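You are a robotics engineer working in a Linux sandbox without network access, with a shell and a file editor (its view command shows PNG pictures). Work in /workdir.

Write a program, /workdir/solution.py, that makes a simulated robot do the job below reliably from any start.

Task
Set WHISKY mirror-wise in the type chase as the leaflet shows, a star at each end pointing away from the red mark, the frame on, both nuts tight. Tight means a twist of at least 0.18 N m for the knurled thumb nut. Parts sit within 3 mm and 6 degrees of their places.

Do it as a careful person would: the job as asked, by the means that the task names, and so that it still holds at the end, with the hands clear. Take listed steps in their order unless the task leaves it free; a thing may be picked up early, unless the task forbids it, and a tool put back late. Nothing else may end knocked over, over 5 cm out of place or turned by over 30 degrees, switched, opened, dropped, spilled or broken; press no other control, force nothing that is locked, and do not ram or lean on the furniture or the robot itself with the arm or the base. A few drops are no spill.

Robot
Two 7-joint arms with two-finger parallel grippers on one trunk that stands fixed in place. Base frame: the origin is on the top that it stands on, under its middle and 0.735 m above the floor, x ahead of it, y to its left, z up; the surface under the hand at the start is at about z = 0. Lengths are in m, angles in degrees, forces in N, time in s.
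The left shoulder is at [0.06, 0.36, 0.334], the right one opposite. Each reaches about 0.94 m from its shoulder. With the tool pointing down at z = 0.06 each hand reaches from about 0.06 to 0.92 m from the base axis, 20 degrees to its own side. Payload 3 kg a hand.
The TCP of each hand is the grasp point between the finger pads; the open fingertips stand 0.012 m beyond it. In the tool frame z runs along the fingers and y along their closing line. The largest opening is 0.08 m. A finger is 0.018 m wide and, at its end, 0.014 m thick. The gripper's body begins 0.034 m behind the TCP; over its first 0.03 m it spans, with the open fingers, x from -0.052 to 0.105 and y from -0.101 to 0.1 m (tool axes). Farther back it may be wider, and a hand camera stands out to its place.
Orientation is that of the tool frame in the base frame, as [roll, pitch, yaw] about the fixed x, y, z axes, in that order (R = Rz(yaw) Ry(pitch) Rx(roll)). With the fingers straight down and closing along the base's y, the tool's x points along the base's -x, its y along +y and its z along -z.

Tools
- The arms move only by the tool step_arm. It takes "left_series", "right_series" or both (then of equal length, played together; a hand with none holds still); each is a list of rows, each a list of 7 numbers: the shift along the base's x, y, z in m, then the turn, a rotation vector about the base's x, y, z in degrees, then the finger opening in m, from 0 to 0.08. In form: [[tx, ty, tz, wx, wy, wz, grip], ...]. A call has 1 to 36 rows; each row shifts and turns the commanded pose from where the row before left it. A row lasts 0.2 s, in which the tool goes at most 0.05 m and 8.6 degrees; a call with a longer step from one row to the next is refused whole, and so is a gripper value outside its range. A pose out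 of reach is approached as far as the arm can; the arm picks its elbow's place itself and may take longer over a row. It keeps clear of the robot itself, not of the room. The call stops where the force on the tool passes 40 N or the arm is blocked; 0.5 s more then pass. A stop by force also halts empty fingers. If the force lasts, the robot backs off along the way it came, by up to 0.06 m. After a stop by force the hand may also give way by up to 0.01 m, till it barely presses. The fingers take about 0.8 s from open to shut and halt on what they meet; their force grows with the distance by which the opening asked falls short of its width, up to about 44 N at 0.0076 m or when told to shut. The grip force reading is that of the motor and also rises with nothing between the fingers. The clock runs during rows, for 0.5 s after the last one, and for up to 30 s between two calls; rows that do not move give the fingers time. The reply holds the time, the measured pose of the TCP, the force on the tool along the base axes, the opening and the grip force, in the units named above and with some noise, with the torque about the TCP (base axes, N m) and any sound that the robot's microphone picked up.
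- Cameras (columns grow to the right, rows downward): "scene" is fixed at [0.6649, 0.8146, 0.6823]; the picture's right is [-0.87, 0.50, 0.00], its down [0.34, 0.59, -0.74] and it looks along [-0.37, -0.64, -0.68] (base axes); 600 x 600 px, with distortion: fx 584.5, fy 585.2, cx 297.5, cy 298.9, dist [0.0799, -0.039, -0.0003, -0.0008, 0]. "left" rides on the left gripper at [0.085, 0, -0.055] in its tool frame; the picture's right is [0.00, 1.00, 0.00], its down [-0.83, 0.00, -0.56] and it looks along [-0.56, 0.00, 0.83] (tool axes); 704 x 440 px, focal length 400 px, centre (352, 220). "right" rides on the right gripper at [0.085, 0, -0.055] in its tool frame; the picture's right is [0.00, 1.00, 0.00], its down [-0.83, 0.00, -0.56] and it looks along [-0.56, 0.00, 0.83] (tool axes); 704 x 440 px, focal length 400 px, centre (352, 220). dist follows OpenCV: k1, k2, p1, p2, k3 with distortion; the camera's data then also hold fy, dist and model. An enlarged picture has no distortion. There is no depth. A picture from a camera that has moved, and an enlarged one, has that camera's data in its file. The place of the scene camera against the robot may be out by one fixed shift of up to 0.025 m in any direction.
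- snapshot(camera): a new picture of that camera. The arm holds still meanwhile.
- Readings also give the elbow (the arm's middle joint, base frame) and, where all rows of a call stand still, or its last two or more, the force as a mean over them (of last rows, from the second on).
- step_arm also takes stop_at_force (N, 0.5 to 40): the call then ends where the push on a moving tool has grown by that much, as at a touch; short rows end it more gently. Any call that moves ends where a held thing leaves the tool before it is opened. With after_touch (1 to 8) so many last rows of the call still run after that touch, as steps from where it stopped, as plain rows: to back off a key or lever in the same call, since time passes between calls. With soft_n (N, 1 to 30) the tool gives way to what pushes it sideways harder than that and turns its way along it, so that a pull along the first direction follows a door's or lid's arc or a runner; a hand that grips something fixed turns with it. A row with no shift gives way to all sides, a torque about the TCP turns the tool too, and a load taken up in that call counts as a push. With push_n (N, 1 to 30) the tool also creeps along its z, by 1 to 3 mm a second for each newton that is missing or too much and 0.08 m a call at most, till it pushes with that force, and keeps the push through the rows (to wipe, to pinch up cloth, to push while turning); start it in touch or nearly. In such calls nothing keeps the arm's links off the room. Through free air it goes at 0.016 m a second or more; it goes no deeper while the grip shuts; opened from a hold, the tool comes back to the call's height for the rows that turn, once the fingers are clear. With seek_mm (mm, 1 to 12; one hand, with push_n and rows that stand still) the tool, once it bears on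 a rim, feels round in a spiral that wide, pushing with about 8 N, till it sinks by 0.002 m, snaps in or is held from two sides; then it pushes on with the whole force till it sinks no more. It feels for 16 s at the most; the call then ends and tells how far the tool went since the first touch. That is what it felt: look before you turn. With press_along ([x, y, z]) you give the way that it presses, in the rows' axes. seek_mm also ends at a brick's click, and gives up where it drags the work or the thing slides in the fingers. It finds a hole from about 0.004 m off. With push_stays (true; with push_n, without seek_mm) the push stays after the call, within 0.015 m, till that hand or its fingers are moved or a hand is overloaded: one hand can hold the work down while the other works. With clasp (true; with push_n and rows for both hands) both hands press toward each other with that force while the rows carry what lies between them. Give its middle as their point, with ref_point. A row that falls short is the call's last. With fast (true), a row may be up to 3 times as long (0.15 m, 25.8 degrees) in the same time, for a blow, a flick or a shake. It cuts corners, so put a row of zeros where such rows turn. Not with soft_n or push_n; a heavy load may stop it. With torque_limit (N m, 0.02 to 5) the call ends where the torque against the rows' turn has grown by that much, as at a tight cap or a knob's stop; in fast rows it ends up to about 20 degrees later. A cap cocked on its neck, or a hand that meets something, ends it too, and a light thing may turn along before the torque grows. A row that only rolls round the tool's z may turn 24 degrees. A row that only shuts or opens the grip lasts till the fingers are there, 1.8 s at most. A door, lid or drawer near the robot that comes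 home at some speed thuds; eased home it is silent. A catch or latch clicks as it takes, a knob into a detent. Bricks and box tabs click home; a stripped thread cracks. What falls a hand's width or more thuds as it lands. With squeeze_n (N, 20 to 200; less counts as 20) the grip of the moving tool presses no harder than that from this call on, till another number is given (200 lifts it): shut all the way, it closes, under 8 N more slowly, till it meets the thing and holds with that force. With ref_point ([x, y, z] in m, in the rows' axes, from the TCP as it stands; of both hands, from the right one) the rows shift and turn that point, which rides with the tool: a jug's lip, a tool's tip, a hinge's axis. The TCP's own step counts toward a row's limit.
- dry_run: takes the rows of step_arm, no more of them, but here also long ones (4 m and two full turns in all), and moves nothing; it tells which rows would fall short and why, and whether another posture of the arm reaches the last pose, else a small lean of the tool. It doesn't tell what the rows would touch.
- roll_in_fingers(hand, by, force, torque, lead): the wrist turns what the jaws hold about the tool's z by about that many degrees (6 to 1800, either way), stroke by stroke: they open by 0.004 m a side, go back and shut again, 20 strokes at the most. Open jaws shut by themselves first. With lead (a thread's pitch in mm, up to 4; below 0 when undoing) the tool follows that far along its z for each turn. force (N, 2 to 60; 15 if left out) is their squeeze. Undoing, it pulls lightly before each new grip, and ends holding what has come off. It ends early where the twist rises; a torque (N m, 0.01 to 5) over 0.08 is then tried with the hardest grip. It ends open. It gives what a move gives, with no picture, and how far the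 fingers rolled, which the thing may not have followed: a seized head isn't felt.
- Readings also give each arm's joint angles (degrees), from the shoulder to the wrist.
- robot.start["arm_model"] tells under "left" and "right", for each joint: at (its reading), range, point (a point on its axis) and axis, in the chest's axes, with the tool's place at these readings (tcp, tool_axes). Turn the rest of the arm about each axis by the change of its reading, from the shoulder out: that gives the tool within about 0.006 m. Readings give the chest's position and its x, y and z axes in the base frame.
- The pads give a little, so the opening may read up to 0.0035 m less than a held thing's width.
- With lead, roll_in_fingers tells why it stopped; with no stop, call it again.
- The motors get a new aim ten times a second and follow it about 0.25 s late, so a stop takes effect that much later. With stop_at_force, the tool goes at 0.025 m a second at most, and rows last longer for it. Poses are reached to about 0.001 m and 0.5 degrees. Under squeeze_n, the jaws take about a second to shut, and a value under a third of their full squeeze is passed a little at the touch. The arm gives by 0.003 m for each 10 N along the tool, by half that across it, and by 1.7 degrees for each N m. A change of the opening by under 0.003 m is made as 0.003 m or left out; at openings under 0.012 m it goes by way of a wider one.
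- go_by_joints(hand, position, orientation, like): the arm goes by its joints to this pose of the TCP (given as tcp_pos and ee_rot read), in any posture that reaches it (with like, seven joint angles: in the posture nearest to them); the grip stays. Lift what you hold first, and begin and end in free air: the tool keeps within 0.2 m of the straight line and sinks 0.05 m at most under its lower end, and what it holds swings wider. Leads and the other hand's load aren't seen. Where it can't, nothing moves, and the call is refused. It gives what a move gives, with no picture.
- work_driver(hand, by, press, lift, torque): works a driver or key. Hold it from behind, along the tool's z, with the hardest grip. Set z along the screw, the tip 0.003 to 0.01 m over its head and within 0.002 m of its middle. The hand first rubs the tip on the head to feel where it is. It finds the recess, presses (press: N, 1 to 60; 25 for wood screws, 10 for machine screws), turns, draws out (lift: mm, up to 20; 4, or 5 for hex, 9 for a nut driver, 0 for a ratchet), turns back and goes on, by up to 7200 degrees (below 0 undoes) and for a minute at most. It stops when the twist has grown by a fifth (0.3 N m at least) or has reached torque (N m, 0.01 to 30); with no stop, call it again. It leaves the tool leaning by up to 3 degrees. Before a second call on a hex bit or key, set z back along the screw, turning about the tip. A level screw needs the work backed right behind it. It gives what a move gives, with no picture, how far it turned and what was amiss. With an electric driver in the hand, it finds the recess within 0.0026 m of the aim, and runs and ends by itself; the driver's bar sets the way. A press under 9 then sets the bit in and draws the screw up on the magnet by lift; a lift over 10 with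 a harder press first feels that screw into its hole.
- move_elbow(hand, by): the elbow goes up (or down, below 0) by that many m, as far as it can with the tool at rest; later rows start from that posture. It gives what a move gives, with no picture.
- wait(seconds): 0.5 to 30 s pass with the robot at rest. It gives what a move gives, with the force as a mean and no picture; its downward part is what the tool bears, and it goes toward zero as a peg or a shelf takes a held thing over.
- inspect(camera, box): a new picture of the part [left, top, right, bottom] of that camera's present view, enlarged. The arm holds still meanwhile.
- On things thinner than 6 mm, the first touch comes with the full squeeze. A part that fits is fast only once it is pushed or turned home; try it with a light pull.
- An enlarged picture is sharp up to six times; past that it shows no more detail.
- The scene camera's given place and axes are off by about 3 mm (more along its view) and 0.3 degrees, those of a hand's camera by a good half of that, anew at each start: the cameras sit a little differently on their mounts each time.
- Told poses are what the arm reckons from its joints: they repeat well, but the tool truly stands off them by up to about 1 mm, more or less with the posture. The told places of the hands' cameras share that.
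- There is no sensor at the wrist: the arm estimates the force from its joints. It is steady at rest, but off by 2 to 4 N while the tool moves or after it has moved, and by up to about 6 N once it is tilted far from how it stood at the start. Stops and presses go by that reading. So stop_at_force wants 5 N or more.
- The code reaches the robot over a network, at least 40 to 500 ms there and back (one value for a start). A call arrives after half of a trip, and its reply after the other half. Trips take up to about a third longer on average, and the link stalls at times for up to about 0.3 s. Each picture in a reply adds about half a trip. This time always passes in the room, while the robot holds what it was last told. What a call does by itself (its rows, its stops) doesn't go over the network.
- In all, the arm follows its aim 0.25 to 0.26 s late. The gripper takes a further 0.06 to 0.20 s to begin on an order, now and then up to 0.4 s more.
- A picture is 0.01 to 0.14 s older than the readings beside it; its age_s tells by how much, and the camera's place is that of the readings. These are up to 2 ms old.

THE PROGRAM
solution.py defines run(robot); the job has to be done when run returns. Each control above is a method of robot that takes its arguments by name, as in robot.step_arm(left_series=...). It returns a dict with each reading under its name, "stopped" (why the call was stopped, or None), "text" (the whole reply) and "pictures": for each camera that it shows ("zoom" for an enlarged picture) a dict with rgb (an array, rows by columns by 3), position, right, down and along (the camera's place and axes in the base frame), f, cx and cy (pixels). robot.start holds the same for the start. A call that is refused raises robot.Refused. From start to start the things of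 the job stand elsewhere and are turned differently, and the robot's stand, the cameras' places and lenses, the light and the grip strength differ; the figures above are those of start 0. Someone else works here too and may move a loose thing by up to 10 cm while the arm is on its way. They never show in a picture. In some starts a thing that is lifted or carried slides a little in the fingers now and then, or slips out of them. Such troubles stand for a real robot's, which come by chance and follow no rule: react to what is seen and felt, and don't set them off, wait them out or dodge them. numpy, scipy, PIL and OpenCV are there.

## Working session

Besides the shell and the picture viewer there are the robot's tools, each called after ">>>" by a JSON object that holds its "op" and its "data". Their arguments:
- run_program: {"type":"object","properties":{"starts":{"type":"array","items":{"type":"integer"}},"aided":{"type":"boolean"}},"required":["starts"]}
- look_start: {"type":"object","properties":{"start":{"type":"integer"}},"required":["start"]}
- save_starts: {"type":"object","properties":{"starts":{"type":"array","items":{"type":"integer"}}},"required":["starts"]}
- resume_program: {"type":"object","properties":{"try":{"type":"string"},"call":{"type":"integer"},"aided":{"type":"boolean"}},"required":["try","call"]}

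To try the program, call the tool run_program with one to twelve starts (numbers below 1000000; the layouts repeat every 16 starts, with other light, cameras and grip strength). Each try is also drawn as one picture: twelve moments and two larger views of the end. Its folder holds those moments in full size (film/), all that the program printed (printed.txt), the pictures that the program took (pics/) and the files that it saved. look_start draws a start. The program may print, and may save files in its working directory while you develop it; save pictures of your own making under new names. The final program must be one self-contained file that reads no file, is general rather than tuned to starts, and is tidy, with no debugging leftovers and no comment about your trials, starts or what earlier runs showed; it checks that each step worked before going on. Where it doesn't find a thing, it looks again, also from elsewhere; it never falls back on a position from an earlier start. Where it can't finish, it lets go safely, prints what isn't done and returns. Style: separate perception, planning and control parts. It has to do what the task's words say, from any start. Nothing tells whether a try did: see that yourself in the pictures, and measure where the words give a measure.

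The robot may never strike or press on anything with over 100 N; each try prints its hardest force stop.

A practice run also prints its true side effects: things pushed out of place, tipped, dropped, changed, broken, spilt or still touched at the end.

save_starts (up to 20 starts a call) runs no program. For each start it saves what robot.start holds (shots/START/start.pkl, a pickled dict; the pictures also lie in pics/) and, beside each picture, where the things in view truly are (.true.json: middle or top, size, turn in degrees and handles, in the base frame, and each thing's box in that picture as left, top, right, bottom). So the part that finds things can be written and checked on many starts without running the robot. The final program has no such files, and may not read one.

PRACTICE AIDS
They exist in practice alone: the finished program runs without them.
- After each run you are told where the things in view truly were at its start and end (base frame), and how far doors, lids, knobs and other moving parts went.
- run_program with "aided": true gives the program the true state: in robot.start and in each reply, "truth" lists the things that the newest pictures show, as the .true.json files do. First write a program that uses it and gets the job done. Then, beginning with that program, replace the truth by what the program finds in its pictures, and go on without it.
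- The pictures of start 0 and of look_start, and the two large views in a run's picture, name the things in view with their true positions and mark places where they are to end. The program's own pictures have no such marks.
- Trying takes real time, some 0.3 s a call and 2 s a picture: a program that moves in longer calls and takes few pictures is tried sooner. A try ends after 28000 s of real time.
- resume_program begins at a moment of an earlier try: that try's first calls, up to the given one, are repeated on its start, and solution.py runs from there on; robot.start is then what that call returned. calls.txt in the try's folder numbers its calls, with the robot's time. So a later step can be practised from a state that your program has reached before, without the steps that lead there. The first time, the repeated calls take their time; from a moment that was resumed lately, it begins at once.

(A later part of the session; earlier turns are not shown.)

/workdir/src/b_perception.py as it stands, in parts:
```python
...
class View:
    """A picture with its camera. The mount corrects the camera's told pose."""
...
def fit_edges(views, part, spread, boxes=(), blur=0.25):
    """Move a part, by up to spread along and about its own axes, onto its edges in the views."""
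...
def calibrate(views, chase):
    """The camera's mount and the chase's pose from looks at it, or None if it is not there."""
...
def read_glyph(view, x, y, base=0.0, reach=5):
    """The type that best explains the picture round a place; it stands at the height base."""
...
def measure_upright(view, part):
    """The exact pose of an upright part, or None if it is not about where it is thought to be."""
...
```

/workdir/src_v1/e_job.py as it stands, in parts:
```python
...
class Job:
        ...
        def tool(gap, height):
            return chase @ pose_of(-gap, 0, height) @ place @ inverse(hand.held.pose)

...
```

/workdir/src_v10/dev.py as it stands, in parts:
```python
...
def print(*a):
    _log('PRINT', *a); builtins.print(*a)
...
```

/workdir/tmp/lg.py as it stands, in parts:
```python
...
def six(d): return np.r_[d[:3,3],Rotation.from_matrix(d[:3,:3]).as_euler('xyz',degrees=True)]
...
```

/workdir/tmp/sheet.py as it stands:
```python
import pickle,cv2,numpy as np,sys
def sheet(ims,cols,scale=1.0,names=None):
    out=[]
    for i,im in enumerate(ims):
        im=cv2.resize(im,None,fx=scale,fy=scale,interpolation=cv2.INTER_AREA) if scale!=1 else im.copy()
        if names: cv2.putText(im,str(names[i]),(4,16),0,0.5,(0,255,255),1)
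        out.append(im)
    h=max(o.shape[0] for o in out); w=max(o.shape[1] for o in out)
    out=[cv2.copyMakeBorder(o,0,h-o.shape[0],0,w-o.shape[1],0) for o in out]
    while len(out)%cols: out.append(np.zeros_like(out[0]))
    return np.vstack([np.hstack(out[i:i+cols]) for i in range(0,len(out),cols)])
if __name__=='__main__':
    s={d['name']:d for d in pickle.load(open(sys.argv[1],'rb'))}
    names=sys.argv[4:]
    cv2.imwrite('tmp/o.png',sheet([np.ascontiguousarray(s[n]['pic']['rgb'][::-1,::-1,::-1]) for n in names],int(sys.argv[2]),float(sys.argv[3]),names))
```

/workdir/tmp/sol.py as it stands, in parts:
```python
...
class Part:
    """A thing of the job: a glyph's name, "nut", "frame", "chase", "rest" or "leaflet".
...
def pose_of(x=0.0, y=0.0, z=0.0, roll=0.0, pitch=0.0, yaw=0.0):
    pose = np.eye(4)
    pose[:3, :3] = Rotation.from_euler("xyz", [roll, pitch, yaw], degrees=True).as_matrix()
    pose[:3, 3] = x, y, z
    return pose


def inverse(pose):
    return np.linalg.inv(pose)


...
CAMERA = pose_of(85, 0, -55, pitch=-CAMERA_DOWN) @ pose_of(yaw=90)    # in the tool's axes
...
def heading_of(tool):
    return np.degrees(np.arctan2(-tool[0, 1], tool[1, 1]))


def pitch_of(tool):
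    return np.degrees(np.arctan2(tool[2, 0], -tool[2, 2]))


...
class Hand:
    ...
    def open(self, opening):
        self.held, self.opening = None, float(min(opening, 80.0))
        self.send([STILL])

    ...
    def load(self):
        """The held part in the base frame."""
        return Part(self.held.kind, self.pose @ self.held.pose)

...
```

View /workdir/tmp/o.png

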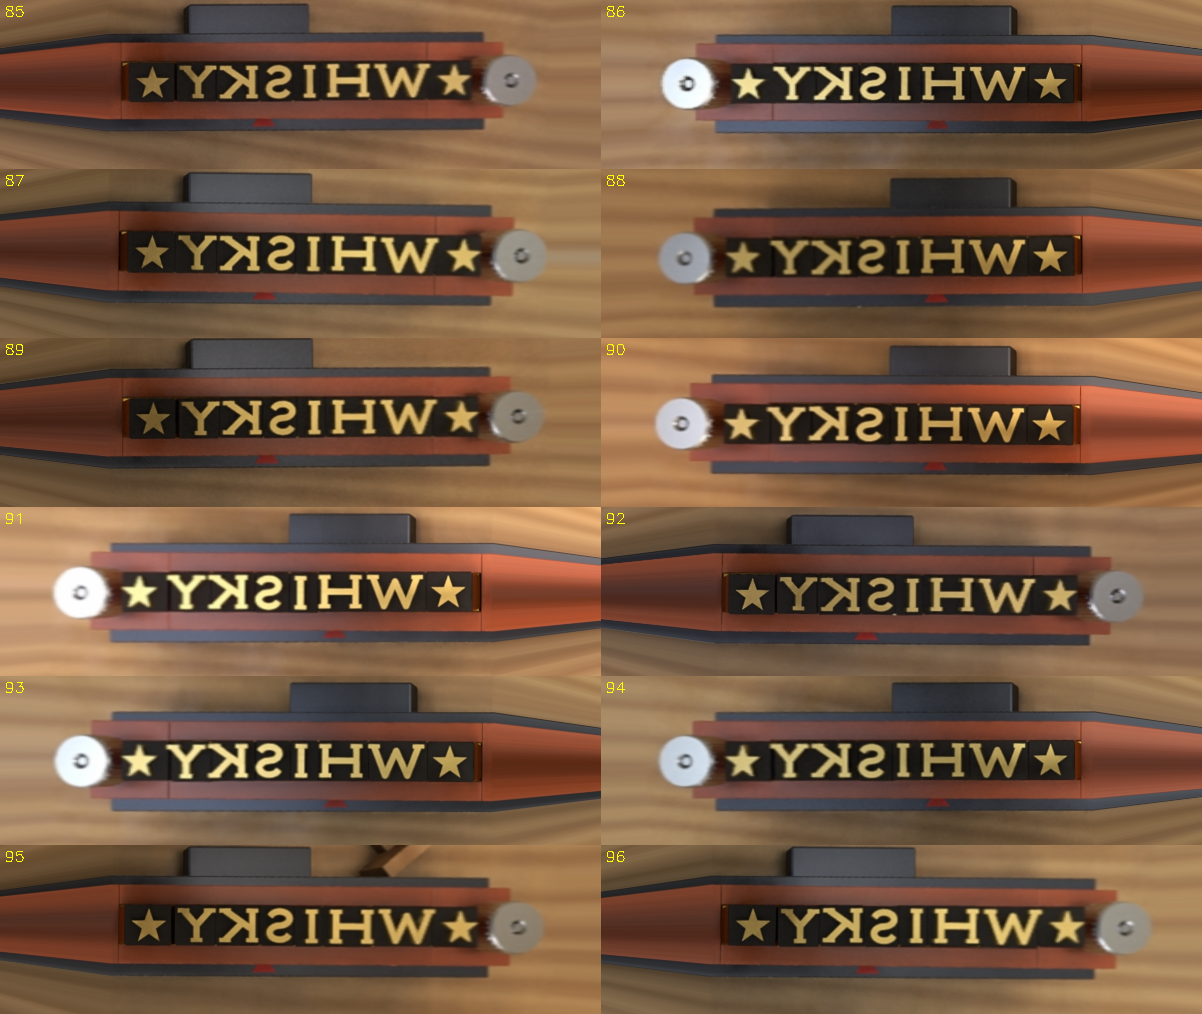

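>>> {"op": "run_program", "data": {"starts": [97,98,99,100,101,102,103,104,105,106,107,108]}}

```text
start 97: the program ran to its end; ended at 1188 s after 477 calls; force stops 0; side effects: none; picture: runs/051_start97/film.png
truly, at the start (base frame, m): steel type chase middle [0.466, 0.295, 0.022], turned -135.0 degrees; brass star type middle [0.276, 0.34, 0.019], turned -99.0 degrees; brass letter y type middle [0.29, 0.236, 0.019], turned -129.0 degrees; brass letter k type middle [0.66, 0.487, 0.019], turned -132.0 degrees; brass letter s type middle [0.381, 0.332, 0.019], turned 126.0 degrees; brass letter i type middle [0.485, 0.523, 0.019], turned 15.0 degrees; brass letter h type middle [0.285, 0.177, 0.019], turned -56.0 degrees; brass letter w type middle [0.405, 0.398, 0.019], turned -29.0 degrees; brass star type middle [0.5, 0.438, 0.019], turned 162.0 degrees; orange clamp frame middle [0.604, 0.272, 0.018], turned -136.0 degrees; knurled thumb nut middle [0.352, 0.174, 0.007], turned -46.0 degrees; knurled thumb nut middle [0.356, 0.109, 0.007], turned -162.0 degrees; strap stamp leaflet middle [0.701, 0.123, 0.133], turned -131.0 degrees; frame rest middle [0.604, 0.272, 0.007], turned -136.0 degrees; small carton of rivets middle [0.543, -0.178, 0.025], turned -131.0 degrees
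truly, at the end (base frame, m): steel type chase middle [0.463, 0.296, 0.022], turned -135.0 degrees; brass star type middle [0.403, 0.25, 0.029], turned -135.0 degrees; brass letter y type middle [0.492, 0.341, 0.029], turned -135.0 degrees; brass letter k type middle [0.477, 0.326, 0.029], turned -135.0 degrees; brass letter s type middle [0.464, 0.312, 0.029], turned -135.0 degrees; brass letter i type middle [0.453, 0.301, 0.029], turned -135.0 degrees; brass letter h type middle [0.44, 0.287, 0.029], turned 45.0 degrees; brass letter w type middle [0.421, 0.268, 0.029], turned -135.0 degrees; brass star type middle [0.507, 0.356, 0.029], turned -135.0 degrees; orange clamp frame middle [0.456, 0.303, 0.026], turned 45.0 degrees; knurled thumb nut middle [0.376, 0.223, 0.037], turned 144.0 degrees; knurled thumb nut middle [0.535, 0.384, 0.037], turned 3.0 degrees
Done: the line is set, the frame is on and both nuts are tight.

start 98: the program ran to its end; ended at 1142 s after 551 calls; force stops 0; side effects: none; picture: runs/051_start98/film.png
truly, at the start (base frame, m): steel type chase middle [0.395, 0.224, 0.022], turned -135.0 degrees; brass star type middle [0.333, 0.262, 0.019], turned -145.0 degrees; brass letter y type middle [0.192, 0.146, 0.019], turned 129.0 degrees; brass letter k type middle [0.405, 0.38, 0.019], turned -121.0 degrees; brass letter s type middle [0.271, 0.205, 0.019], turned -42.0 degrees; brass letter i type middle [0.34, 0.356, 0.019], turned 105.0 degrees; brass letter h type middle [0.187, 0.287, 0.019], turned -78.0 degrees; brass letter w type middle [0.269, 0.288, 0.019], turned -41.0 degrees; brass star type middle [0.521, 0.442, 0.019], turned -47.0 degrees; orange clamp frame middle [0.505, 0.155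, 0.018], turned -128.0 degrees; knurled thumb nut middle [0.318, 0.007, 0.007], turned 13.0 degrees; knurled thumb nut middle [0.35, 0.043, 0.007], turned 134.0 degrees; strap stamp leaflet middle [0.634, 0.035, 0.133], turned -132.0 degrees; frame rest middle [0.505, 0.155, 0.007], turned -128.0 degrees; small carton of rivets middle [0.472, -0.249, 0.025], turned -131.0 degrees
truly, at the end (base frame, m): steel type chase middle [0.39, 0.226, 0.022], turned -134.0 degrees; brass star type middle [0.435, 0.288, 0.029], turned -134.0 degrees; brass letter y type middle [0.419, 0.272, 0.029], turned -134.0 degrees; brass letter k type middle [0.405, 0.256, 0.029], turned -134.0 degrees; brass letter s type middle [0.391, 0.243, 0.029], turned 46.0 degrees; brass letter i type middle [0.38, 0.232, 0.029], turned -134.0 degrees; brass letter h type middle [0.367, 0.217, 0.029], turned -134.0 degrees; brass letter w type middle [0.348, 0.198, 0.029], turned -134.0 degrees; brass star type middle [0.33, 0.18, 0.029], turned -134.0 degrees; orange clamp frame middle [0.382, 0.233, 0.026], turned 46.0 degrees; knurled thumb nut middle [0.461, 0.315, 0.037], turned -144.0 degrees; knurled thumb nut middle [0.304, 0.153, 0.037], turned -39.0 degrees
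Setback: the nut slipped out of the fingers.
Done: the line is set, the frame is on and both nuts are tight.

start 99: the program ran to its end; ended at 1129 s after 498 calls; force stops 0; side effects: none; picture: runs/051_start99/film.png
truly, at the start (base frame, m): steel type chase middle [0.423, 0.307, 0.022], turned -130.0 degrees; brass star type middle [0.321, 0.325, 0.019], turned 4.0 degrees; brass letter y type middle [0.228, 0.418, 0.019], turned -82.0 degrees; brass letter k type middle [0.585, 0.524, 0.019], turned 146.0 degrees; brass letter s type middle [0.395, 0.402, 0.019], turned 66.0 degrees; brass letter i type middle [0.457, 0.476, 0.019], turned -123.0 degrees; brass letter h type middle [0.328, 0.078, 0.019], turned -61.0 degrees; brass letter w type middle [0.398, 0.483, 0.019], turned 51.0 degrees; brass star type middle [0.526, 0.556, 0.019], turned 90.0 degrees; orange clamp frame middle [0.602, 0.298, 0.018], turned -118.0 degrees; knurled thumb nut middle [0.477, 0.168, 0.007], turned 47.0 degrees; knurled thumb nut middle [0.385, 0.044, 0.007], turned -171.0 degrees; strap stamp leaflet middle [0.705, 0.103, 0.133], turned -137.0 degrees; small carton of rivets middle [0.543, -0.178, 0.025], turned -131.0 degrees; frame rest middle [0.602, 0.298, 0.007], turned -118.0 degrees; small carton of burrs middle [0.488, -0.234, 0.033], turned -136.0 degrees
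truly, at the end (base frame, m): steel type chase middle [0.42, 0.307, 0.022], turned -130.0 degrees; brass star type middle [0.364, 0.256, 0.029], turned -130.0 degrees; brass letter y type middle [0.446, 0.355, 0.029], turned -130.0 degrees; brass letter k type middle [0.432, 0.338, 0.029], turned -129.0 degrees; brass letter s type middle [0.42, 0.324, 0.029], turned 51.0 degrees; brass letter i type middle [0.41, 0.312, 0.029], turned -130.0 degrees; brass letter h type middle [0.398, 0.297, 0.029], turned -130.0 degrees; brass letter w type middle [0.381, 0.276, 0.029], turned -130.0 degrees; brass star type middle [0.459, 0.372, 0.029], turned -130.0 degrees; orange clamp frame middle [0.413, 0.314, 0.026], turned 50.0 degrees; knurled thumb nut middle [0.34, 0.227, 0.037], turned -160.0 degrees; knurled thumb nut middle [0.484, 0.401, 0.037], turned 0.0 degrees
Done: the line is set, the frame is on and both nuts are tight.

start 100: the program ran to its end; ended at 1341 s after 541 calls; force stops 0; side effects: none; picture: runs/051_start100/film.png
truly, at the start (base frame, m): steel type chase middle [0.423, 0.261, 0.022], turned -138.0 degrees; brass star type middle [0.269, 0.26, 0.019], turned 14.0 degrees; brass letter y type middle [0.189, 0.287, 0.019], turned 105.0 degrees; brass letter k type middle [0.445, 0.406, 0.019], turned 171.0 degrees; brass letter s type middle [0.253, 0.407, 0.019], turned 65.0 degrees; brass letter i type middle [0.229, 0.363, 0.019], turned -24.0 degrees; brass letter h type middle [0.118, 0.206, 0.019], turned -152.0 degrees; brass letter w type middle [0.37, 0.435, 0.019], turned 45.0 degrees; brass star type middle [0.327, 0.529, 0.019], turned -173.0 degrees; orange clamp frame middle [0.497, 0.177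, 0.018], turned -139.0 degrees; knurled thumb nut middle [0.356, 0.071, 0.007], turned 9.0 degrees; knurled thumb nut middle [0.226, 0.169, 0.007], turned 22.0 degrees; strap stamp leaflet middle [0.602, 0.008, 0.133], turned -137.0 degrees; frame rest middle [0.497, 0.177, 0.007], turned -139.0 degrees
truly, at the end (base frame, m): steel type chase middle [0.42, 0.262, 0.022], turned -138.0 degrees; brass star type middle [0.357, 0.219, 0.029], turned -138.0 degrees; brass letter y type middle [0.451, 0.305, 0.029], turned -138.0 degrees; brass letter k type middle [0.436, 0.291, 0.029], turned -138.0 degrees; brass letter s type middle [0.422, 0.278, 0.029], turned 42.0 degrees; brass letter i type middle [0.41, 0.268, 0.029], turned 42.0 degrees; brass letter h type middle [0.396, 0.255, 0.029], turned -138.0 degrees; brass letter w type middle [0.376, 0.237, 0.029], turned -138.0 degrees; brass star type middle [0.467, 0.32, 0.029], turned -138.0 degrees; orange clamp frame middle [0.413, 0.269, 0.026], turned 42.0 degrees; knurled thumb nut middle [0.496, 0.346, 0.037], turned 149.0 degrees; knurled thumb nut middle [0.329, 0.194, 0.037], turned 111.0 degrees
Done: the line is set, the frame is on and both nuts are tight.

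start 101: the program ran to its end; ended at 1335 s after 638 calls; force stops 0; side effects: none; picture: runs/051_start101/film.png
truly, at the start (base frame, m): steel type chase middle [0.394, 0.231, 0.022], turned -129.0 degrees; brass star type middle [0.21, 0.196, 0.019], turned -165.0 degrees; brass letter y type middle [0.231, 0.1, 0.019], turned 129.0 degrees; brass letter s type middle [0.312, 0.3, 0.019], turned -69.0 degrees; brass letter i type middle [0.475, 0.397, 0.019], turned -139.0 degrees; brass letter h type middle [0.108, 0.216, 0.019], turned 81.0 degrees; brass letter w type middle [0.355, 0.329, 0.019], turned 87.0 degrees; brass star type middle [0.272, 0.406, 0.019], turned 30.0 degrees; orange clamp frame middle [0.559, 0.231, 0.018], turned -130.0 degrees; knurled thumb nut middle [0.375, 0.081, 0.007], turned 133.0 degrees; knurled thumb nut middle [0.356, 0.027, 0.007], turned -39.0 degrees; strap stamp leaflet middle [0.631, 0.032, 0.133], turned -130.0 degrees; frame rest middle [0.559, 0.231, 0.007], turned -130.0 degrees
truly, at the end (base frame, m): steel type chase middle [0.391, 0.232, 0.022], turned -128.0 degrees; brass star type middle [0.335, 0.179, 0.029], turned -128.0 degrees; brass letter y type middle [0.415, 0.279, 0.029], turned -128.0 degrees; brass letter k type middle [0.402, 0.263, 0.029], turned -128.0 degrees; brass letter s type middle [0.39, 0.248, 0.029], turned 52.0 degrees; brass letter i type middle [0.38, 0.236, 0.029], turned 52.0 degrees; brass letter h type middle [0.368, 0.221, 0.029], turned -128.0 degrees; brass letter w type middle [0.351, 0.2, 0.029], turned -129.0 degrees; brass star type middle [0.428, 0.296, 0.029], turned -129.0 degrees; orange clamp frame middle [0.382, 0.238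, 0.026], turned 51.0 degrees; knurled thumb nut middle [0.312, 0.15, 0.037], turned -61.0 degrees; knurled thumb nut middle [0.452, 0.327, 0.037], turned -78.0 degrees
Done: the line is set, the frame is on and both nuts are tight.

start 102: the program ran to its end; ended at 1072 s after 476 calls; force stops 0; side effects: none; picture: runs/051_start102/film.png
truly, at the start (base frame, m): steel type chase middle [0.457, 0.282, 0.022], turned -138.0 degrees; brass star type middle [0.305, 0.339, 0.019], turned 31.0 degrees; brass letter y type middle [0.3, 0.264, 0.019], turned 141.0 degrees; brass letter k type middle [0.625, 0.471, 0.019], turned 145.0 degrees; brass letter s type middle [0.359, 0.316, 0.019], turned -166.0 degrees; brass letter i type middle [0.367, 0.428, 0.019], turned -67.0 degrees; brass letter h type middle [0.295, 0.183, 0.019], turned 139.0 degrees; brass letter w type middle [0.289, 0.405, 0.019], turned 75.0 degrees; brass star type middle [0.429, 0.517, 0.019], turned 117.0 degrees; orange clamp frame middle [0.592, 0.281, 0.018], turned -135.0 degrees; knurled thumb nut middle [0.451, 0.148, 0.007], turned 136.0 degrees; knurled thumb nut middle [0.332, 0.081, 0.007], turned 119.0 degrees; strap stamp leaflet middle [0.637, 0.097, 0.133], turned -133.0 degrees; small carton of rivets middle [0.543, -0.178, 0.025], turned -131.0 degrees; frame rest middle [0.592, 0.281, 0.007], turned -135.0 degrees; small carton of burrs middle [0.488, -0.234, 0.033], turned -136.0 degrees
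truly, at the end (base frame, m): steel type chase middle [0.455, 0.283, 0.022], turned -138.0 degrees; brass star type middle [0.391, 0.241, 0.029], turned -139.0 degrees; brass letter y type middle [0.486, 0.326, 0.029], turned -138.0 degrees; brass letter k type middle [0.471, 0.312, 0.029], turned -138.0 degrees; brass letter s type middle [0.457, 0.299, 0.029], turned 42.0 degrees; brass letter i type middle [0.445, 0.289, 0.029], turned 42.0 degrees; brass letter h type middle [0.431, 0.276, 0.029], turned -139.0 degrees; brass letter w type middle [0.411, 0.258, 0.029], turned -139.0 degrees; brass star type middle [0.503, 0.34, 0.029], turned -138.0 degrees; orange clamp frame middle [0.448, 0.291, 0.026], turned 42.0 degrees; knurled thumb nut middle [0.363, 0.216, 0.037], turned -75.0 degrees; knurled thumb nut middle [0.532, 0.366, 0.037], turned -110.0 degrees
Done: the line is set, the frame is on and both nuts are tight.

start 103: the program ran to its end; ended at 1072 s after 516 calls; force stops 0; side effects: none; picture: runs/051_start103/film.png
truly, at the start (base frame, m): steel type chase middle [0.484, 0.301, 0.022], turned -133.0 degrees; brass star type middle [0.307, 0.194, 0.019], turned -88.0 degrees; brass letter y type middle [0.199, 0.315, 0.019], turned 43.0 degrees; brass letter k type middle [0.468, 0.549, 0.019], turned 112.0 degrees; brass letter s type middle [0.342, 0.351, 0.019], turned 10.0 degrees; brass letter i type middle [0.41, 0.4, 0.019], turned 67.0 degrees; brass letter h type middle [0.228, 0.211, 0.019], turned -133.0 degrees; brass letter w type middle [0.371, 0.437, 0.019], turned -61.0 degrees; brass star type middle [0.434, 0.444, 0.019], turned 98.0 degrees; orange clamp frame middle [0.573, 0.246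, 0.018], turned -139.0 degrees; knurled thumb nut middle [0.44, 0.046, 0.007], turned 154.0 degrees; knurled thumb nut middle [0.372, 0.118, 0.007], turned -29.0 degrees; strap stamp leaflet middle [0.671, 0.076, 0.133], turned -132.0 degrees; frame rest middle [0.573, 0.246, 0.007], turned -139.0 degrees; small carton of rivets middle [0.543, -0.178, 0.025], turned -131.0 degrees; small carton of burrs middle [0.488, -0.234, 0.033], turned -136.0 degrees
truly, at the end (base frame, m): steel type chase middle [0.482, 0.302, 0.022], turned -133.0 degrees; brass star type middle [0.423, 0.254, 0.029], turned -133.0 degrees; brass letter y type middle [0.51, 0.347, 0.029], turned -133.0 degrees; brass letter k type middle [0.496, 0.332, 0.029], turned -133.0 degrees; brass letter s type middle [0.482, 0.318, 0.029], turned 47.0 degrees; brass letter i type middle [0.472, 0.307, 0.029], turned -133.0 degrees; brass letter h type middle [0.459, 0.293, 0.029], turned 47.0 degrees; brass letter w type middle [0.44, 0.273, 0.029], turned -133.0 degrees; brass star type middle [0.524, 0.363, 0.029], turned -133.0 degrees; orange clamp frame middle [0.474, 0.309, 0.026], turned 47.0 degrees; knurled thumb nut middle [0.551, 0.392, 0.037], turned -100.0 degrees; knurled thumb nut middle [0.397, 0.227, 0.037], turned 144.0 degrees
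Done: the line is set, the frame is on and both nuts are tight.

start 104: the program ran to its end; ended at 1274 s after 657 calls; force stops 0; side effects: none; picture: runs/051_start104/film.png
truly, at the start (base frame, m): steel type chase middle [0.331, 0.161, 0.022], turned -136.0 degrees; brass star type middle [0.216, 0.228, 0.019], turned -102.0 degrees; brass letter y type middle [0.12, 0.136, 0.019], turned 54.0 degrees; brass letter k type middle [0.364, 0.319, 0.019], turned -28.0 degrees; brass letter s type middle [0.255, 0.194, 0.019], turned 136.0 degrees; brass letter i type middle [0.405, 0.366, 0.019], turned -121.0 degrees; brass letter h type middle [0.148, -0.072, 0.019], turned -121.0 degrees; brass letter w type middle [0.3, 0.261, 0.019], turned -54.0 degrees; brass star type middle [0.21, 0.402, 0.019], turned 40.0 degrees; orange clamp frame middle [0.471, 0.103, 0.018], turned -132.0 degrees; knurled thumb nut middle [0.293, -0.03, 0.007], turned -1.0 degrees; knurled thumb nut middle [0.206, -0.101, 0.007], turned -68.0 degrees; strap stamp leaflet middle [0.601, -0.005, 0.133], turned -135.0 degrees; frame rest middle [0.471, 0.103, 0.007], turned -132.0 degrees; small carton of rivets middle [0.401, -0.32, 0.025], turned -131.0 degrees
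truly, at the end (base frame, m): steel type chase middle [0.331, 0.161, 0.022], turned -136.0 degrees; brass star type middle [0.269, 0.116, 0.03], turned -136.0 degrees; brass letter y type middle [0.362, 0.204, 0.03], turned -136.0 degrees; brass letter k type middle [0.346, 0.19, 0.03], turned -136.0 degrees; brass letter s type middle [0.332, 0.177, 0.03], turned -136.0 degrees; brass letter i type middle [0.321, 0.166, 0.03], turned 44.0 degrees; brass letter h type middle [0.307, 0.153, 0.03], turned -136.0 degrees; brass letter w type middle [0.288, 0.135, 0.03], turned -136.0 degrees; brass star type middle [0.209, 0.401, 0.019], turned 41.0 degrees; orange clamp frame middle [0.471, 0.103, 0.018], turned -132.0 degrees; knurled thumb nut middle [0.293, -0.03, 0.007], turned -1.0 degrees; knurled thumb nut middle [0.206, -0.101, 0.007], turned -68.0 degrees
Setback: the K slipped out of the fingers.
Setback: the star is not where it was.
Setback: the star is not where it was.
Setback: the star is not where it was.
Setback: the fingers did not get the star.
Setback: the star is not where it was.
Setback: the star is not where it was.
Setback: the fingers did not get the star.
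Unfinished: too many setbacks; not done: fitting part 8 (star), fitting part 9 (frame), fitting part 10 (nut), tightening part 10, fitting part 11 (nut), tightening part 11, checking the work.

start 105: the program ran to its end; ended at 1219 s after 632 calls; force stops 0; side effects: none; picture: runs/051_start105/film.png
truly, at the start (base frame, m): steel type chase middle [0.359, 0.189, 0.022], turned -135.0 degrees; brass star type middle [0.124, 0.19, 0.019], turned 150.0 degrees; brass letter y type middle [0.159, 0.226, 0.019], turned 9.0 degrees; brass letter k type middle [0.4, 0.407, 0.019], turned 68.0 degrees; brass letter s type middle [0.252, 0.318, 0.019], turned 73.0 degrees; brass letter i type middle [0.311, 0.395, 0.019], turned -12.0 degrees; brass letter h type middle [0.222, 0.051, 0.019], turned -43.0 degrees; brass letter w type middle [0.282, 0.274, 0.019], turned -25.0 degrees; brass star type middle [0.303, 0.474, 0.019], turned 79.0 degrees; orange clamp frame middle [0.481, 0.171, 0.018], turned -132.0 degrees; knurled thumb nut middle [0.356, 0.064, 0.007], turned -146.0 degrees; knurled thumb nut middle [0.322, -0.053, 0.007], turned 108.0 degrees; strap stamp leaflet middle [0.601, 0.035, 0.133], turned -140.0 degrees; frame rest middle [0.481, 0.171, 0.007], turned -132.0 degrees
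truly, at the end (base frame, m): steel type chase middle [0.358, 0.189, 0.022], turned -135.0 degrees; brass star type middle [0.298, 0.143, 0.029], turned -135.0 degrees; brass letter y type middle [0.388, 0.234, 0.029], turned -135.0 degrees; brass letter k type middle [0.373, 0.219, 0.029], turned -135.0 degrees; brass letter s type middle [0.359, 0.205, 0.029], turned 45.0 degrees; brass letter i type middle [0.348, 0.194, 0.029], turned 45.0 degrees; brass letter h type middle [0.335, 0.18, 0.029], turned 45.0 degrees; brass letter w type middle [0.316, 0.162, 0.029], turned -135.0 degrees; brass star type middle [0.403, 0.25, 0.029], turned -135.0 degrees; orange clamp frame middle [0.35, 0.196, 0.026], turned 45.0 degrees; knurled thumb nut middle [0.271, 0.116, 0.037], turned 22.0 degrees; knurled thumb nut middle [0.43, 0.277, 0.037], turned 105.0 degrees
Done: the line is set, the frame is on and both nuts are tight.

start 106: the program ran to its end; ended at 1311 s after 657 calls; force stops 0; side effects: none; picture: runs/051_start106/film.png
truly, at the start (base frame, m): steel type chase middle [0.414, 0.23, 0.022], turned -133.0 degrees; brass star type middle [0.279, 0.381, 0.019], turned -140.0 degrees; brass letter y type middle [0.273, 0.22, 0.019], turned 42.0 degrees; brass letter k type middle [0.516, 0.378, 0.019], turned -84.0 degrees; brass letter s type middle [0.251, 0.273, 0.019], turned 135.0 degrees; brass letter i type middle [0.353, 0.348, 0.019], turned -125.0 degrees; brass letter h type middle [0.248, 0.071, 0.019], turned -85.0 degrees; brass letter w type middle [0.332, 0.279, 0.019], turned -154.0 degrees; brass star type middle [0.352, 0.405, 0.019], turned 32.0 degrees; orange clamp frame middle [0.502, 0.18,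 0.018], turned -135.0 degrees; knurled thumb nut middle [0.357, 0.058, 0.007], turned 154.0 degrees; knurled thumb nut middle [0.311, -0.018, 0.007], turned 163.0 degrees; strap stamp leaflet middle [0.617, 0.038, 0.133], turned -128.0 degrees; frame rest middle [0.502, 0.18, 0.007], turned -135.0 degrees
truly, at the end (base frame, m): steel type chase middle [0.412, 0.231, 0.022], turned -133.0 degrees; brass star type middle [0.353, 0.183, 0.029], turned -133.0 degrees; brass letter y type middle [0.44, 0.277, 0.029], turned -133.0 degrees; brass letter k type middle [0.426, 0.262, 0.029], turned -133.0 degrees; brass letter s type middle [0.413, 0.248, 0.029], turned -133.0 degrees; brass letter i type middle [0.402, 0.236, 0.029], turned 47.0 degrees; brass letter h type middle [0.389, 0.222, 0.029], turned -133.0 degrees; brass letter w type middle [0.371, 0.202, 0.029], turned -133.0 degrees; brass star type middle [0.455, 0.294, 0.029], turned -133.0 degrees; orange clamp frame middle [0.404, 0.237, 0.026], turned 47.0 degrees; knurled thumb nut middle [0.327, 0.156, 0.037], turned -53.0 degrees; knurled thumb nut middle [0.481, 0.322, 0.037], turned 145.0 degrees
Setback: the S slipped out of the fingers.
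Setback: the S slipped out of the fingers.
Setback: the star slipped out of the fingers.
Done: the line is set, the frame is on and both nuts are tight.

start 107: the program ran to its end; ended at 1349 s after 700 calls; force stops 1, the hardest at 40 N; side effects: none; picture: runs/051_start107/film.png
truly, at the start (base frame, m): steel type chase middle [0.386, 0.2, 0.022], turned -134.0 degrees; brass star type middle [0.212, 0.212, 0.019], turned 27.0 degrees; brass letter y type middle [0.237, 0.339, 0.019], turned -138.0 degrees; brass letter k type middle [0.394, 0.479, 0.019], turned 102.0 degrees; brass letter s type middle [0.297, 0.284, 0.019], turned 126.0 degrees; brass letter i type middle [0.373, 0.358, 0.019], turned 106.0 degrees; brass letter h type middle [0.21, 0.29, 0.019], turned -29.0 degrees; brass letter w type middle [0.271, 0.378, 0.019], turned -38.0 degrees; brass star type middle [0.338, 0.422, 0.019], turned -171.0 degrees; orange clamp frame middle [0.525, 0.186, 0.018], turned -123.0 degrees; knurled thumb nut middle [0.326, -0.035, 0.007], turned -147.0 degrees; knurled thumb nut middle [0.238, 0.1, 0.007], turned -72.0 degrees; strap stamp leaflet middle [0.608, 0.034, 0.133], turned -135.0 degrees; frame rest middle [0.525, 0.186, 0.007], turned -123.0 degrees
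truly, at the end (base frame, m): steel type chase middle [0.385, 0.2, 0.022], turned -135.0 degrees; brass star type middle [0.325, 0.154, 0.029], turned -135.0 degrees; brass letter y type middle [0.414, 0.244, 0.029], turned -135.0 degrees; brass letter k type middle [0.4, 0.23, 0.029], turned -135.0 degrees; brass letter s type middle [0.386, 0.216, 0.029], turned -135.0 degrees; brass letter i type middle [0.375, 0.205, 0.029], turned -135.0 degrees; brass letter h type middle [0.362, 0.191, 0.029], turned 45.0 degrees; brass letter w type middle [0.343, 0.172, 0.029], turned -135.0 degrees; brass star type middle [0.43, 0.26, 0.029], turned -135.0 degrees; orange clamp frame middle [0.378, 0.207, 0.026], turned -135.0 degrees; knurled thumb nut middle [0.457, 0.288, 0.037], turned 142.0 degrees; knurled thumb nut middle [0.298, 0.127, 0.037], turned 113.0 degrees
Setback: the I slipped out of the fingers.
Setback: the right hand was stopped on its way.
Done: the line is set, the frame is on and both nuts are tight.

start 108: the program ran to its end; ended at 1298 s after 671 calls; force stops 0; side effects: none; picture: runs/051_start108/film.png
truly, at the start (base frame, m): steel type chase middle [0.381, 0.245, 0.022], turned -135.0 degrees; brass star type middle [0.272, 0.289, 0.019], turned 27.0 degrees; brass letter y type middle [0.258, 0.237, 0.019], turned -40.0 degrees; brass letter k type middle [0.539, 0.387, 0.019], turned 114.0 degrees; brass letter s type middle [0.235, 0.324, 0.019], turned -32.0 degrees; brass letter i type middle [0.36, 0.372, 0.019], turned -102.0 degrees; brass letter h type middle [0.256, 0.119, 0.019], turned 30.0 degrees; brass letter w type middle [0.343, 0.319, 0.019], turned -159.0 degrees; brass star type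 middle [0.35, 0.479, 0.019], turned -105.0 degrees; orange clamp frame middle [0.56, 0.26, 0.018], turned -121.0 degrees; knurled thumb nut middle [0.344, 0.027, 0.007], turned 150.0 degrees; knurled thumb nut middle [0.174, 0.116, 0.007], turned 176.0 degrees; strap stamp leaflet middle [0.639, 0.075, 0.133], turned -132.0 degrees; frame rest middle [0.56, 0.26, 0.007], turned -121.0 degrees; small carton of rivets middle [0.472, -0.249, 0.025], turned -131.0 degrees
truly, at the end (base frame, m): steel type chase middle [0.379, 0.246, 0.022], turned -135.0 degrees; brass star type middle [0.319, 0.2, 0.029], turned -135.0 degrees; brass letter y type middle [0.409, 0.29, 0.029], turned -135.0 degrees; brass letter k type middle [0.394, 0.275, 0.029], turned -135.0 degrees; brass letter s type middle [0.38, 0.262, 0.029], turned 45.0 degrees; brass letter i type middle [0.37, 0.251, 0.029], turned 45.0 degrees; brass letter h type middle [0.356, 0.237, 0.029], turned -135.0 degrees; brass letter w type middle [0.337, 0.218, 0.029], turned -135.0 degrees; brass star type middle [0.424, 0.307, 0.029], turned -135.0 degrees; orange clamp frame middle [0.372, 0.253, 0.026], turned 45.0 degrees; knurled thumb nut middle [0.451, 0.334, 0.037], turned 103.0 degrees; knurled thumb nut middle [0.292, 0.173, 0.037], turned -167.0 degrees
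Setback: the W is not where it was.
Setback: the S slipped out of the fingers.
Done: the line is set, the frame is on and both nuts are tight.
```

```bash
cd /workdir; cat tmp/m.py; ls runs/051_start104/pics/*.png | wc -l; awk '{print $4}' runs/051_start104/calls.txt | sort | uniq -c; python3 - <<'E'
import glob,json,numpy as np
for f in sorted(glob.glob('/workdir/runs/051_start104/pics/*.json'),key=lambda f:int(f.split('/')[-1].split('_')[0])):
    c=json.load(open(f)); n=f.split('/')[-1]
    if 'zoom' in n or int(n.split('_')[0])<60: continue
    print(n,np.round(np.array(c['position'])*1e3).astype(int),np.round(c['along'],2))
E
```

```text
import sys,glob,cv2,json,numpy as np
sys.path.insert(0,'/workdir/tmp')
from sheet import sheet
r=glob.glob(f'/workdir/runs/{sys.argv[1]}*')[0]; ims=[]
for n in sys.argv[4:]:
    f=glob.glob(f'{r}/pics/{int(n):03d}_*.png')[0]; ims.append(np.ascontiguousarray(cv2.imread(f)[::-1,::-1])); print(n,json.load(open(f[:-3]+'json'))['position'])
cv2.imwrite('/workdir/tmp/o.png',sheet(ims,int(sys.argv[2]),float(sys.argv[3]),sys.argv[4:]))
259
    117 dry_run
    200 inspect
     26 move_elbow
     56 snapshot
    258 step_arm
064_right.json [285  91 156] [ 0.25  0.51 -0.83]
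068_right.json [381 106 156] [-0.39  0.41 -0.82]
073_right.json [400 202 156] [-0.51 -0.23 -0.83]
077_right.json [202 143 157] [ 0.11  0.55 -0.83]
085_right.json [206  56 156] [ 0.4   0.39 -0.83]
088_right.json [209  59 116] [ 0.4   0.39 -0.83]
099_right.json [206  56 156] [ 0.41  0.4  -0.82]
103_right.json [352 189 157] [-0.33  0.45 -0.83]
113_right.json [225  74 156] [ 0.4   0.39 -0.83]
116_right.json [229  78 113] [ 0.4   0.38 -0.83]
130_right.json [224  75 157] [ 0.4   0.38 -0.84]
138_left.json [  95 -112  174] [ 0.26  0.2  -0.94]
146_left.json [258 107 175] [ 0.25  0.23 -0.94]
148_left.json [263 111 131] [ 0.23  0.22 -0.95]
157_left.json [264 112 179] [ 0.18  0.17 -0.97]
161_left.json [363 287 155] [ 0.28  0.48 -0.83]
169_left.json [385 228 154] [-0.41 -0.39 -0.83]
171_left.json [389 231 111] [-0.41 -0.39 -0.82]
182_left.json [383 226 155] [-0.4  -0.39 -0.83]
188_right.json [320 130 156] [-0.4   0.39 -0.83]
197_right.json [395 237 156] [-0.4  -0.39 -0.83]
199_right.json [399 240 114] [-0.4  -0.39 -0.83]
207_right.json [396 237 156] [-0.41 -0.38 -0.83]
210_right.json [440 276 157] [-0.5   0.26 -0.83]
221_left.json [379 270 448] [ 0.4  -0.4  -0.82]
262_left.json [427 320 136] [-0.72  0.08 -0.69]
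267_left.json [428 321 135] [-0.72  0.08 -0.69]
277_left.json [380 270 449] [ 0.4  -0.4  -0.83]
317_left.json [ 69 104 154] [ 0.49 -0.27 -0.83]
322_left.json [ 70 104 154] [ 0.49 -0.27 -0.83]
335_left.json [380 270 450] [ 0.4  -0.4  -0.83]
371_right.json [197 247 157] [ 0.51  0.23 -0.83]
380_right.json [408 248 156] [-0.4  -0.39 -0.83]
382_right.json [412 253 114] [-0.41 -0.39 -0.82]
388_right.json [410 252 152] [-0.43 -0.42 -0.8 ]
391_right.json [168 202 156] [-0.32 -0.45 -0.83]
399_right.json [300 146 156] [ 0.41  0.39 -0.83]
401_right.json [303 150 113] [ 0.41  0.39 -0.83]
412_right.json [301 146 156] [ 0.4   0.38 -0.83]
417_right.json [298 352 106] [-0.79  0.42 -0.43]
426_left.json [380 270 449] [ 0.4  -0.4  -0.83]
463_right.json [298 353 108] [-0.79  0.42 -0.44]
473_left.json [379 270 449] [ 0.4  -0.4  -0.83]
510_right.json [298 353 106] [-0.8   0.42 -0.44]
519_left.json [380 270 449] [ 0.39 -0.4  -0.83]
557_right.json [299 352 106] [-0.79  0.42 -0.44]
571_left.json [379 270 449] [ 0.4  -0.4  -0.82]
608_right.json [300 353 106] [-0.8   0.41 -0.44]
617_left.json [380 270 449] [ 0.4  -0.4  -0.83]
655_right.json [300 353 106] [-0.8   0.42 -0.43]
664_left.json [379 269 449] [ 0.4  -0.39 -0.83]
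701_right.json [299 353 107] [-0.8   0.42 -0.43]
```

View /workdir/runs/051_start104/film.png

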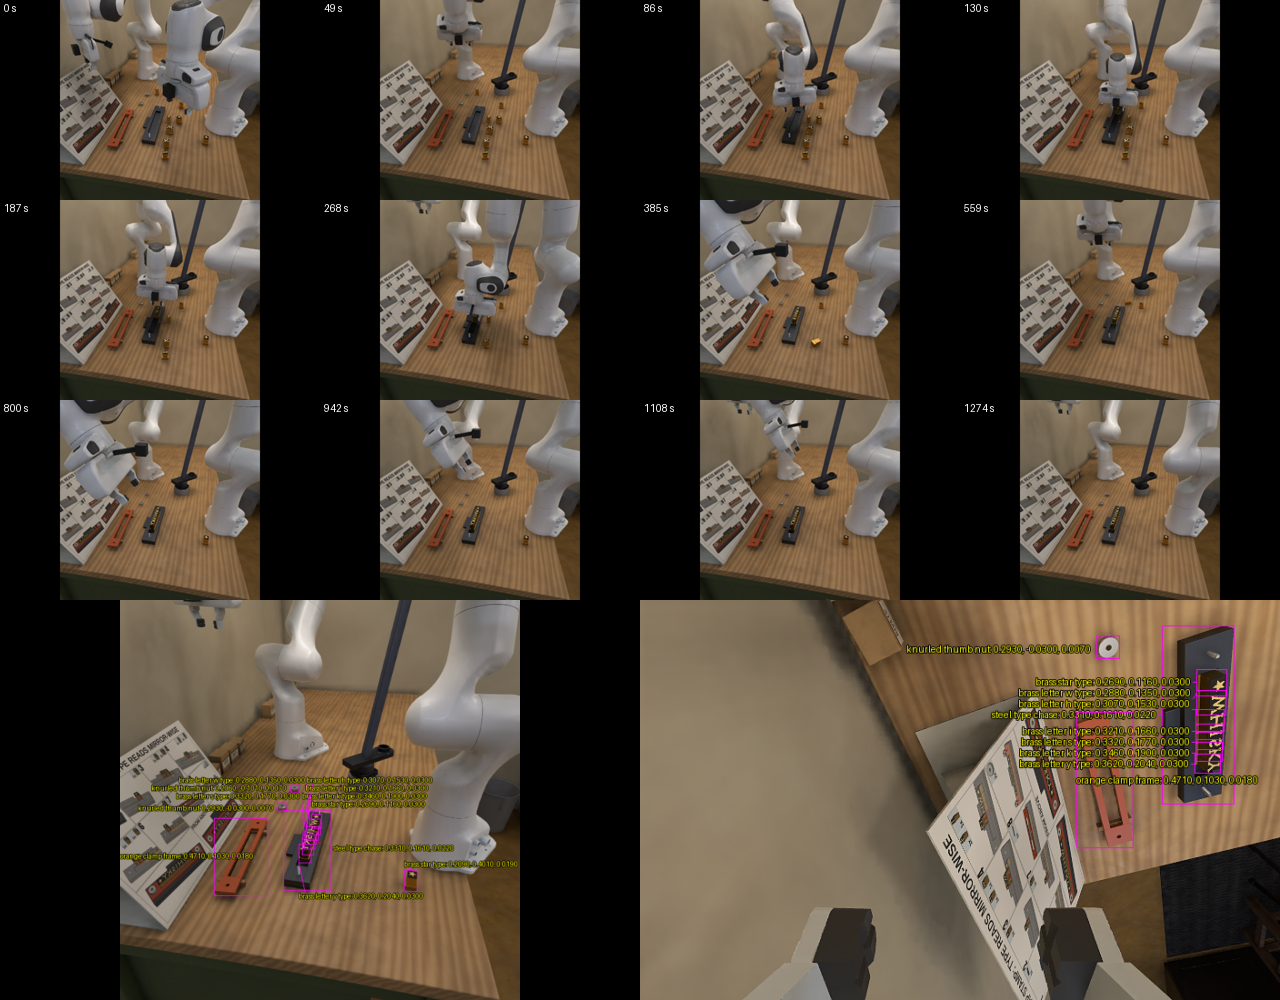

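```bash
cd /workdir; python3 tmp/m.py 051_start104 2 0.8 417 463 557 701
```

```text
417 [0.2982, 0.3523, 0.1058]
463 [0.2983, 0.3529, 0.1075]
557 [0.2988, 0.3523, 0.1062]
701 [0.2992, 0.353, 0.107]
```

View /workdir/tmp/o.png

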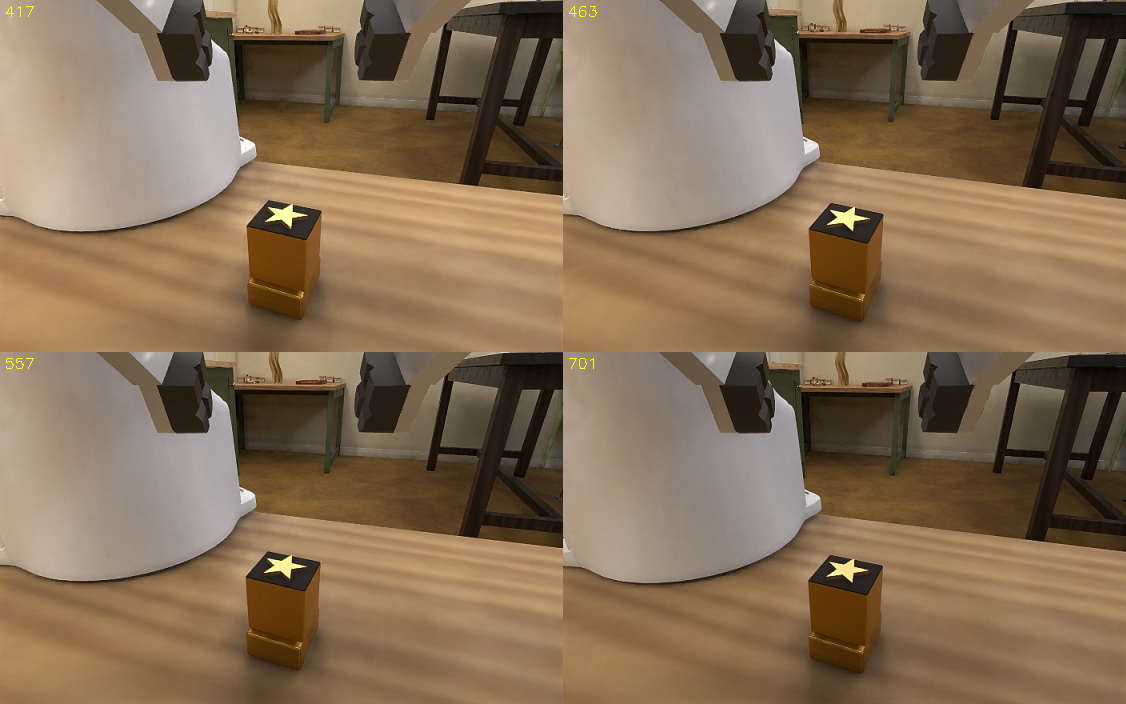

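```bash
cd /workdir; cat tmp/t30.py | head -30; sed -n '/^4[0-9][0-9] /p' runs/051_start104/calls.txt | sed -n 100,140p >/dev/null; awk '$1>=505 && $1<=530' runs/051_start104/calls.txt | head -40
```

```text
import sys,json; sys.path.insert(0,'/workdir/tmp')
from lg import *
L=load('047'); R='/workdir/runs/046_start82/pics'
st=L['states'][310]; mounts={k:h['mount'] for k,h in st['hands'].items()}
def part(f): return f and Part(f[0], f[1], f[2], tuple(map(part, f[3])), *f[4:])
def pic(n,side,width):
    j=json.load(open(f'{R}/{n:03d}_{side}.json')); p=dict(j); p['rgb']=cv2.imread(f'{R}/{n:03d}_{side}.png')[...,::-1]
    v=View(p,mounts[side]); tool=v.told@inverse(CAMERA); v.hidden_by=finger_boxes(tool,width+1); v.rgb=p['rgb']; return v,tool
if __name__=='__main__':
    print(json.load(open(f'{R}/318_left.json')))
    v0=L['views'][54]; print(six(inverse(v0['tool'])@view(L,54).told), six(CAMERA))
    chase=part(st['chase']); ims=[]
    v,tool=pic(304,'right',80); pose=measure_chase(v,chase,[],False); chase.pose=at_height(pose,0); print('chase',six(pose))
    for i,m in enumerate(chase.members):
        m.pose=slot_of(i)@pose_of(x=-0.5); others=tuple(o for o in chase.members if o is not m); h=Part('chase',pose,members=others)
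        f=fit_edges([v],Part(m.kind,pose@m.pose),(1.5,1.5,0,0,0,3),all_boxes([h,*members_of(h)]))
        if f.support[1]>0.3: m.pose=inverse(pose)@f.pose
        print(m.kind,six(inverse(slot_of(i))@m.pose),f.support)
    c0=chase.pose.copy()
    held=part(L['states'][322]['hands']['left']['held']).pose
    place=plan_members()[8].pose
    for n in (318,320,332,344):
        v,tool=pic(n,'left',43.8)
        for sc in (1,2.5):
            f=fit_edges([v],Part('frame',tool@held),sc*np.array((4,1.5,2,.5,3,1)))
            if min(f.support[:2])>0.3: break
        held=inverse(tool)@f.pose; ims.append(overlay(v,f))
        print(n,'tool',tool[:3,3],heading_of(tool).round(1),pitch_of(tool).round(1),'grip',six(inverse(held)),sc,f.support)
        g=fit_edges([v],chase,(4,4,1.5,0,0,1.5),boxes_of(Part('frame',f.pose))); ims.append(overlay(v,g))
        print('   chase vs first',six(inverse(c0)@g.pose),g.support,'load@chase',six(inverse(g.pose)@f.pose)); chase.pose=at_height(g.pose,0)
505 992.8 s snapshot
506 994.7 s step_arm
507 997.5 s step_arm
508 999.1 s step_arm
509 1000.2 s step_arm
510 1001.6 s step_arm
511 1003.7 s step_arm
512 1004.0 s dry_run
513 1005.2 s move_elbow
514 1007.6 s step_arm
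515 1009.9 s move_elbow
516 1014.9 s step_arm
517 1015.2 s dry_run
518 1019.6 s step_arm
519 1019.9 s snapshot
520 1020.4 s dry_run
521 1022.8 s step_arm
522 1023.0 s inspect
523 1023.4 s inspect
524 1023.9 s inspect
525 1024.3 s inspect
526 1026.7 s dry_run
527 1029.1 s step_arm
528 1029.4 s inspect
529 1029.8 s inspect
530 1030.2 s inspect
```

```bash
cd /workdir; cat > tmp/t40.py <<'E'
import sys,json; sys.path.insert(0,'/workdir/tmp')
from lg import *
def pic(run,n,mount=np.eye(4)):
    f=glob.glob(f'/workdir/runs/{run}/pics/{n:03d}_*.png')[0]; p=json.load(open(f[:-3]+'json')); p['rgb']=cv2.imread(f)[...,::-1]
    v=View(p,mount); v.rgb=p['rgb']; v.tool=v.told@inverse(CAMERA); return v
if __name__=='__main__':
    R='051_start104'
    V=[pic(R,n) for n in (64,68,73)]
    mount,ch=calibrate(V,Part('chase',pose_of(331,161,yaw=-136)@pose_of(y=-11))); print(six(mount))
    T=pose_of(209.5,401.5,yaw=40.5); ims=[]
    for n in (417,463,510,557,608,655,701):
        v=pic(R,n,mount); g=read_glyph(v,*T[:2,3],reach=12)
        f=fit_edges([v],Part('star',T),(2,2,0,0,0,6))
        print(n,'tool',v.tool[:3,3],round(heading_of(v.tool)),round(pitch_of(v.tool)),g.kind,six(g.pose),round(g.score,2),'fit',six(f.pose),f.support[:2],measure_upright(v,Part('star',T)) is not None)
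E
python3 tmp/t40.py
```

```text
[ 0.37 -2.43  1.27 -0.1   0.06  0.03]
417 tool [209.15 400.25 101.15] 152 -30 star [207.5 401.5   0.    0.    0.   42. ] 0.83 fit [207.87 401.52   0.     0.     0.    39.95] [0.84 0.67] True
463 tool [208.98 400.29 102.3 ] 152 -30 star [208.5 401.5   0.    0.    0.  -30. ] 0.84 fit [208.4  401.16  -0.     0.     0.    39.97] [0.8  0.62] False
510 tool [209.01 399.94 101.  ] 152 -30 star [207.5 401.5   0.    0.    0.   42. ] 0.84 fit [208.11 401.48   0.     0.     0.    40.03] [0.81 0.6 ] True
557 tool [209.68 400.04 100.87] 152 -30 star [208.5 401.5   0.    0.    0.   42. ] 0.84 fit [208.65 401.05  -0.     0.     0.    40.05] [0.81 0.71] True
608 tool [209.76 399.71 101.07] 153 -30 star [ 208.5  400.5    0.     0.     0.  -102. ] 0.84 fit [208.2  400.82  -0.     0.     0.    40.56] [0.81 0.7 ] False
655 tool [210.14 399.6  101.36] 152 -30 star [ 208.5  400.5    0.     0.     0.  -102. ] 0.84 fit [208.23 400.58  -0.     0.     0.    40.54] [0.82 0.67] False
701 tool [209.58 399.86 102.27] 152 -30 star [ 208.5  400.5    0.     0.     0.  -102. ] 0.85 fit [208.43 400.55  -0.     0.     0.    40.46] [0.78 0.62] False
```

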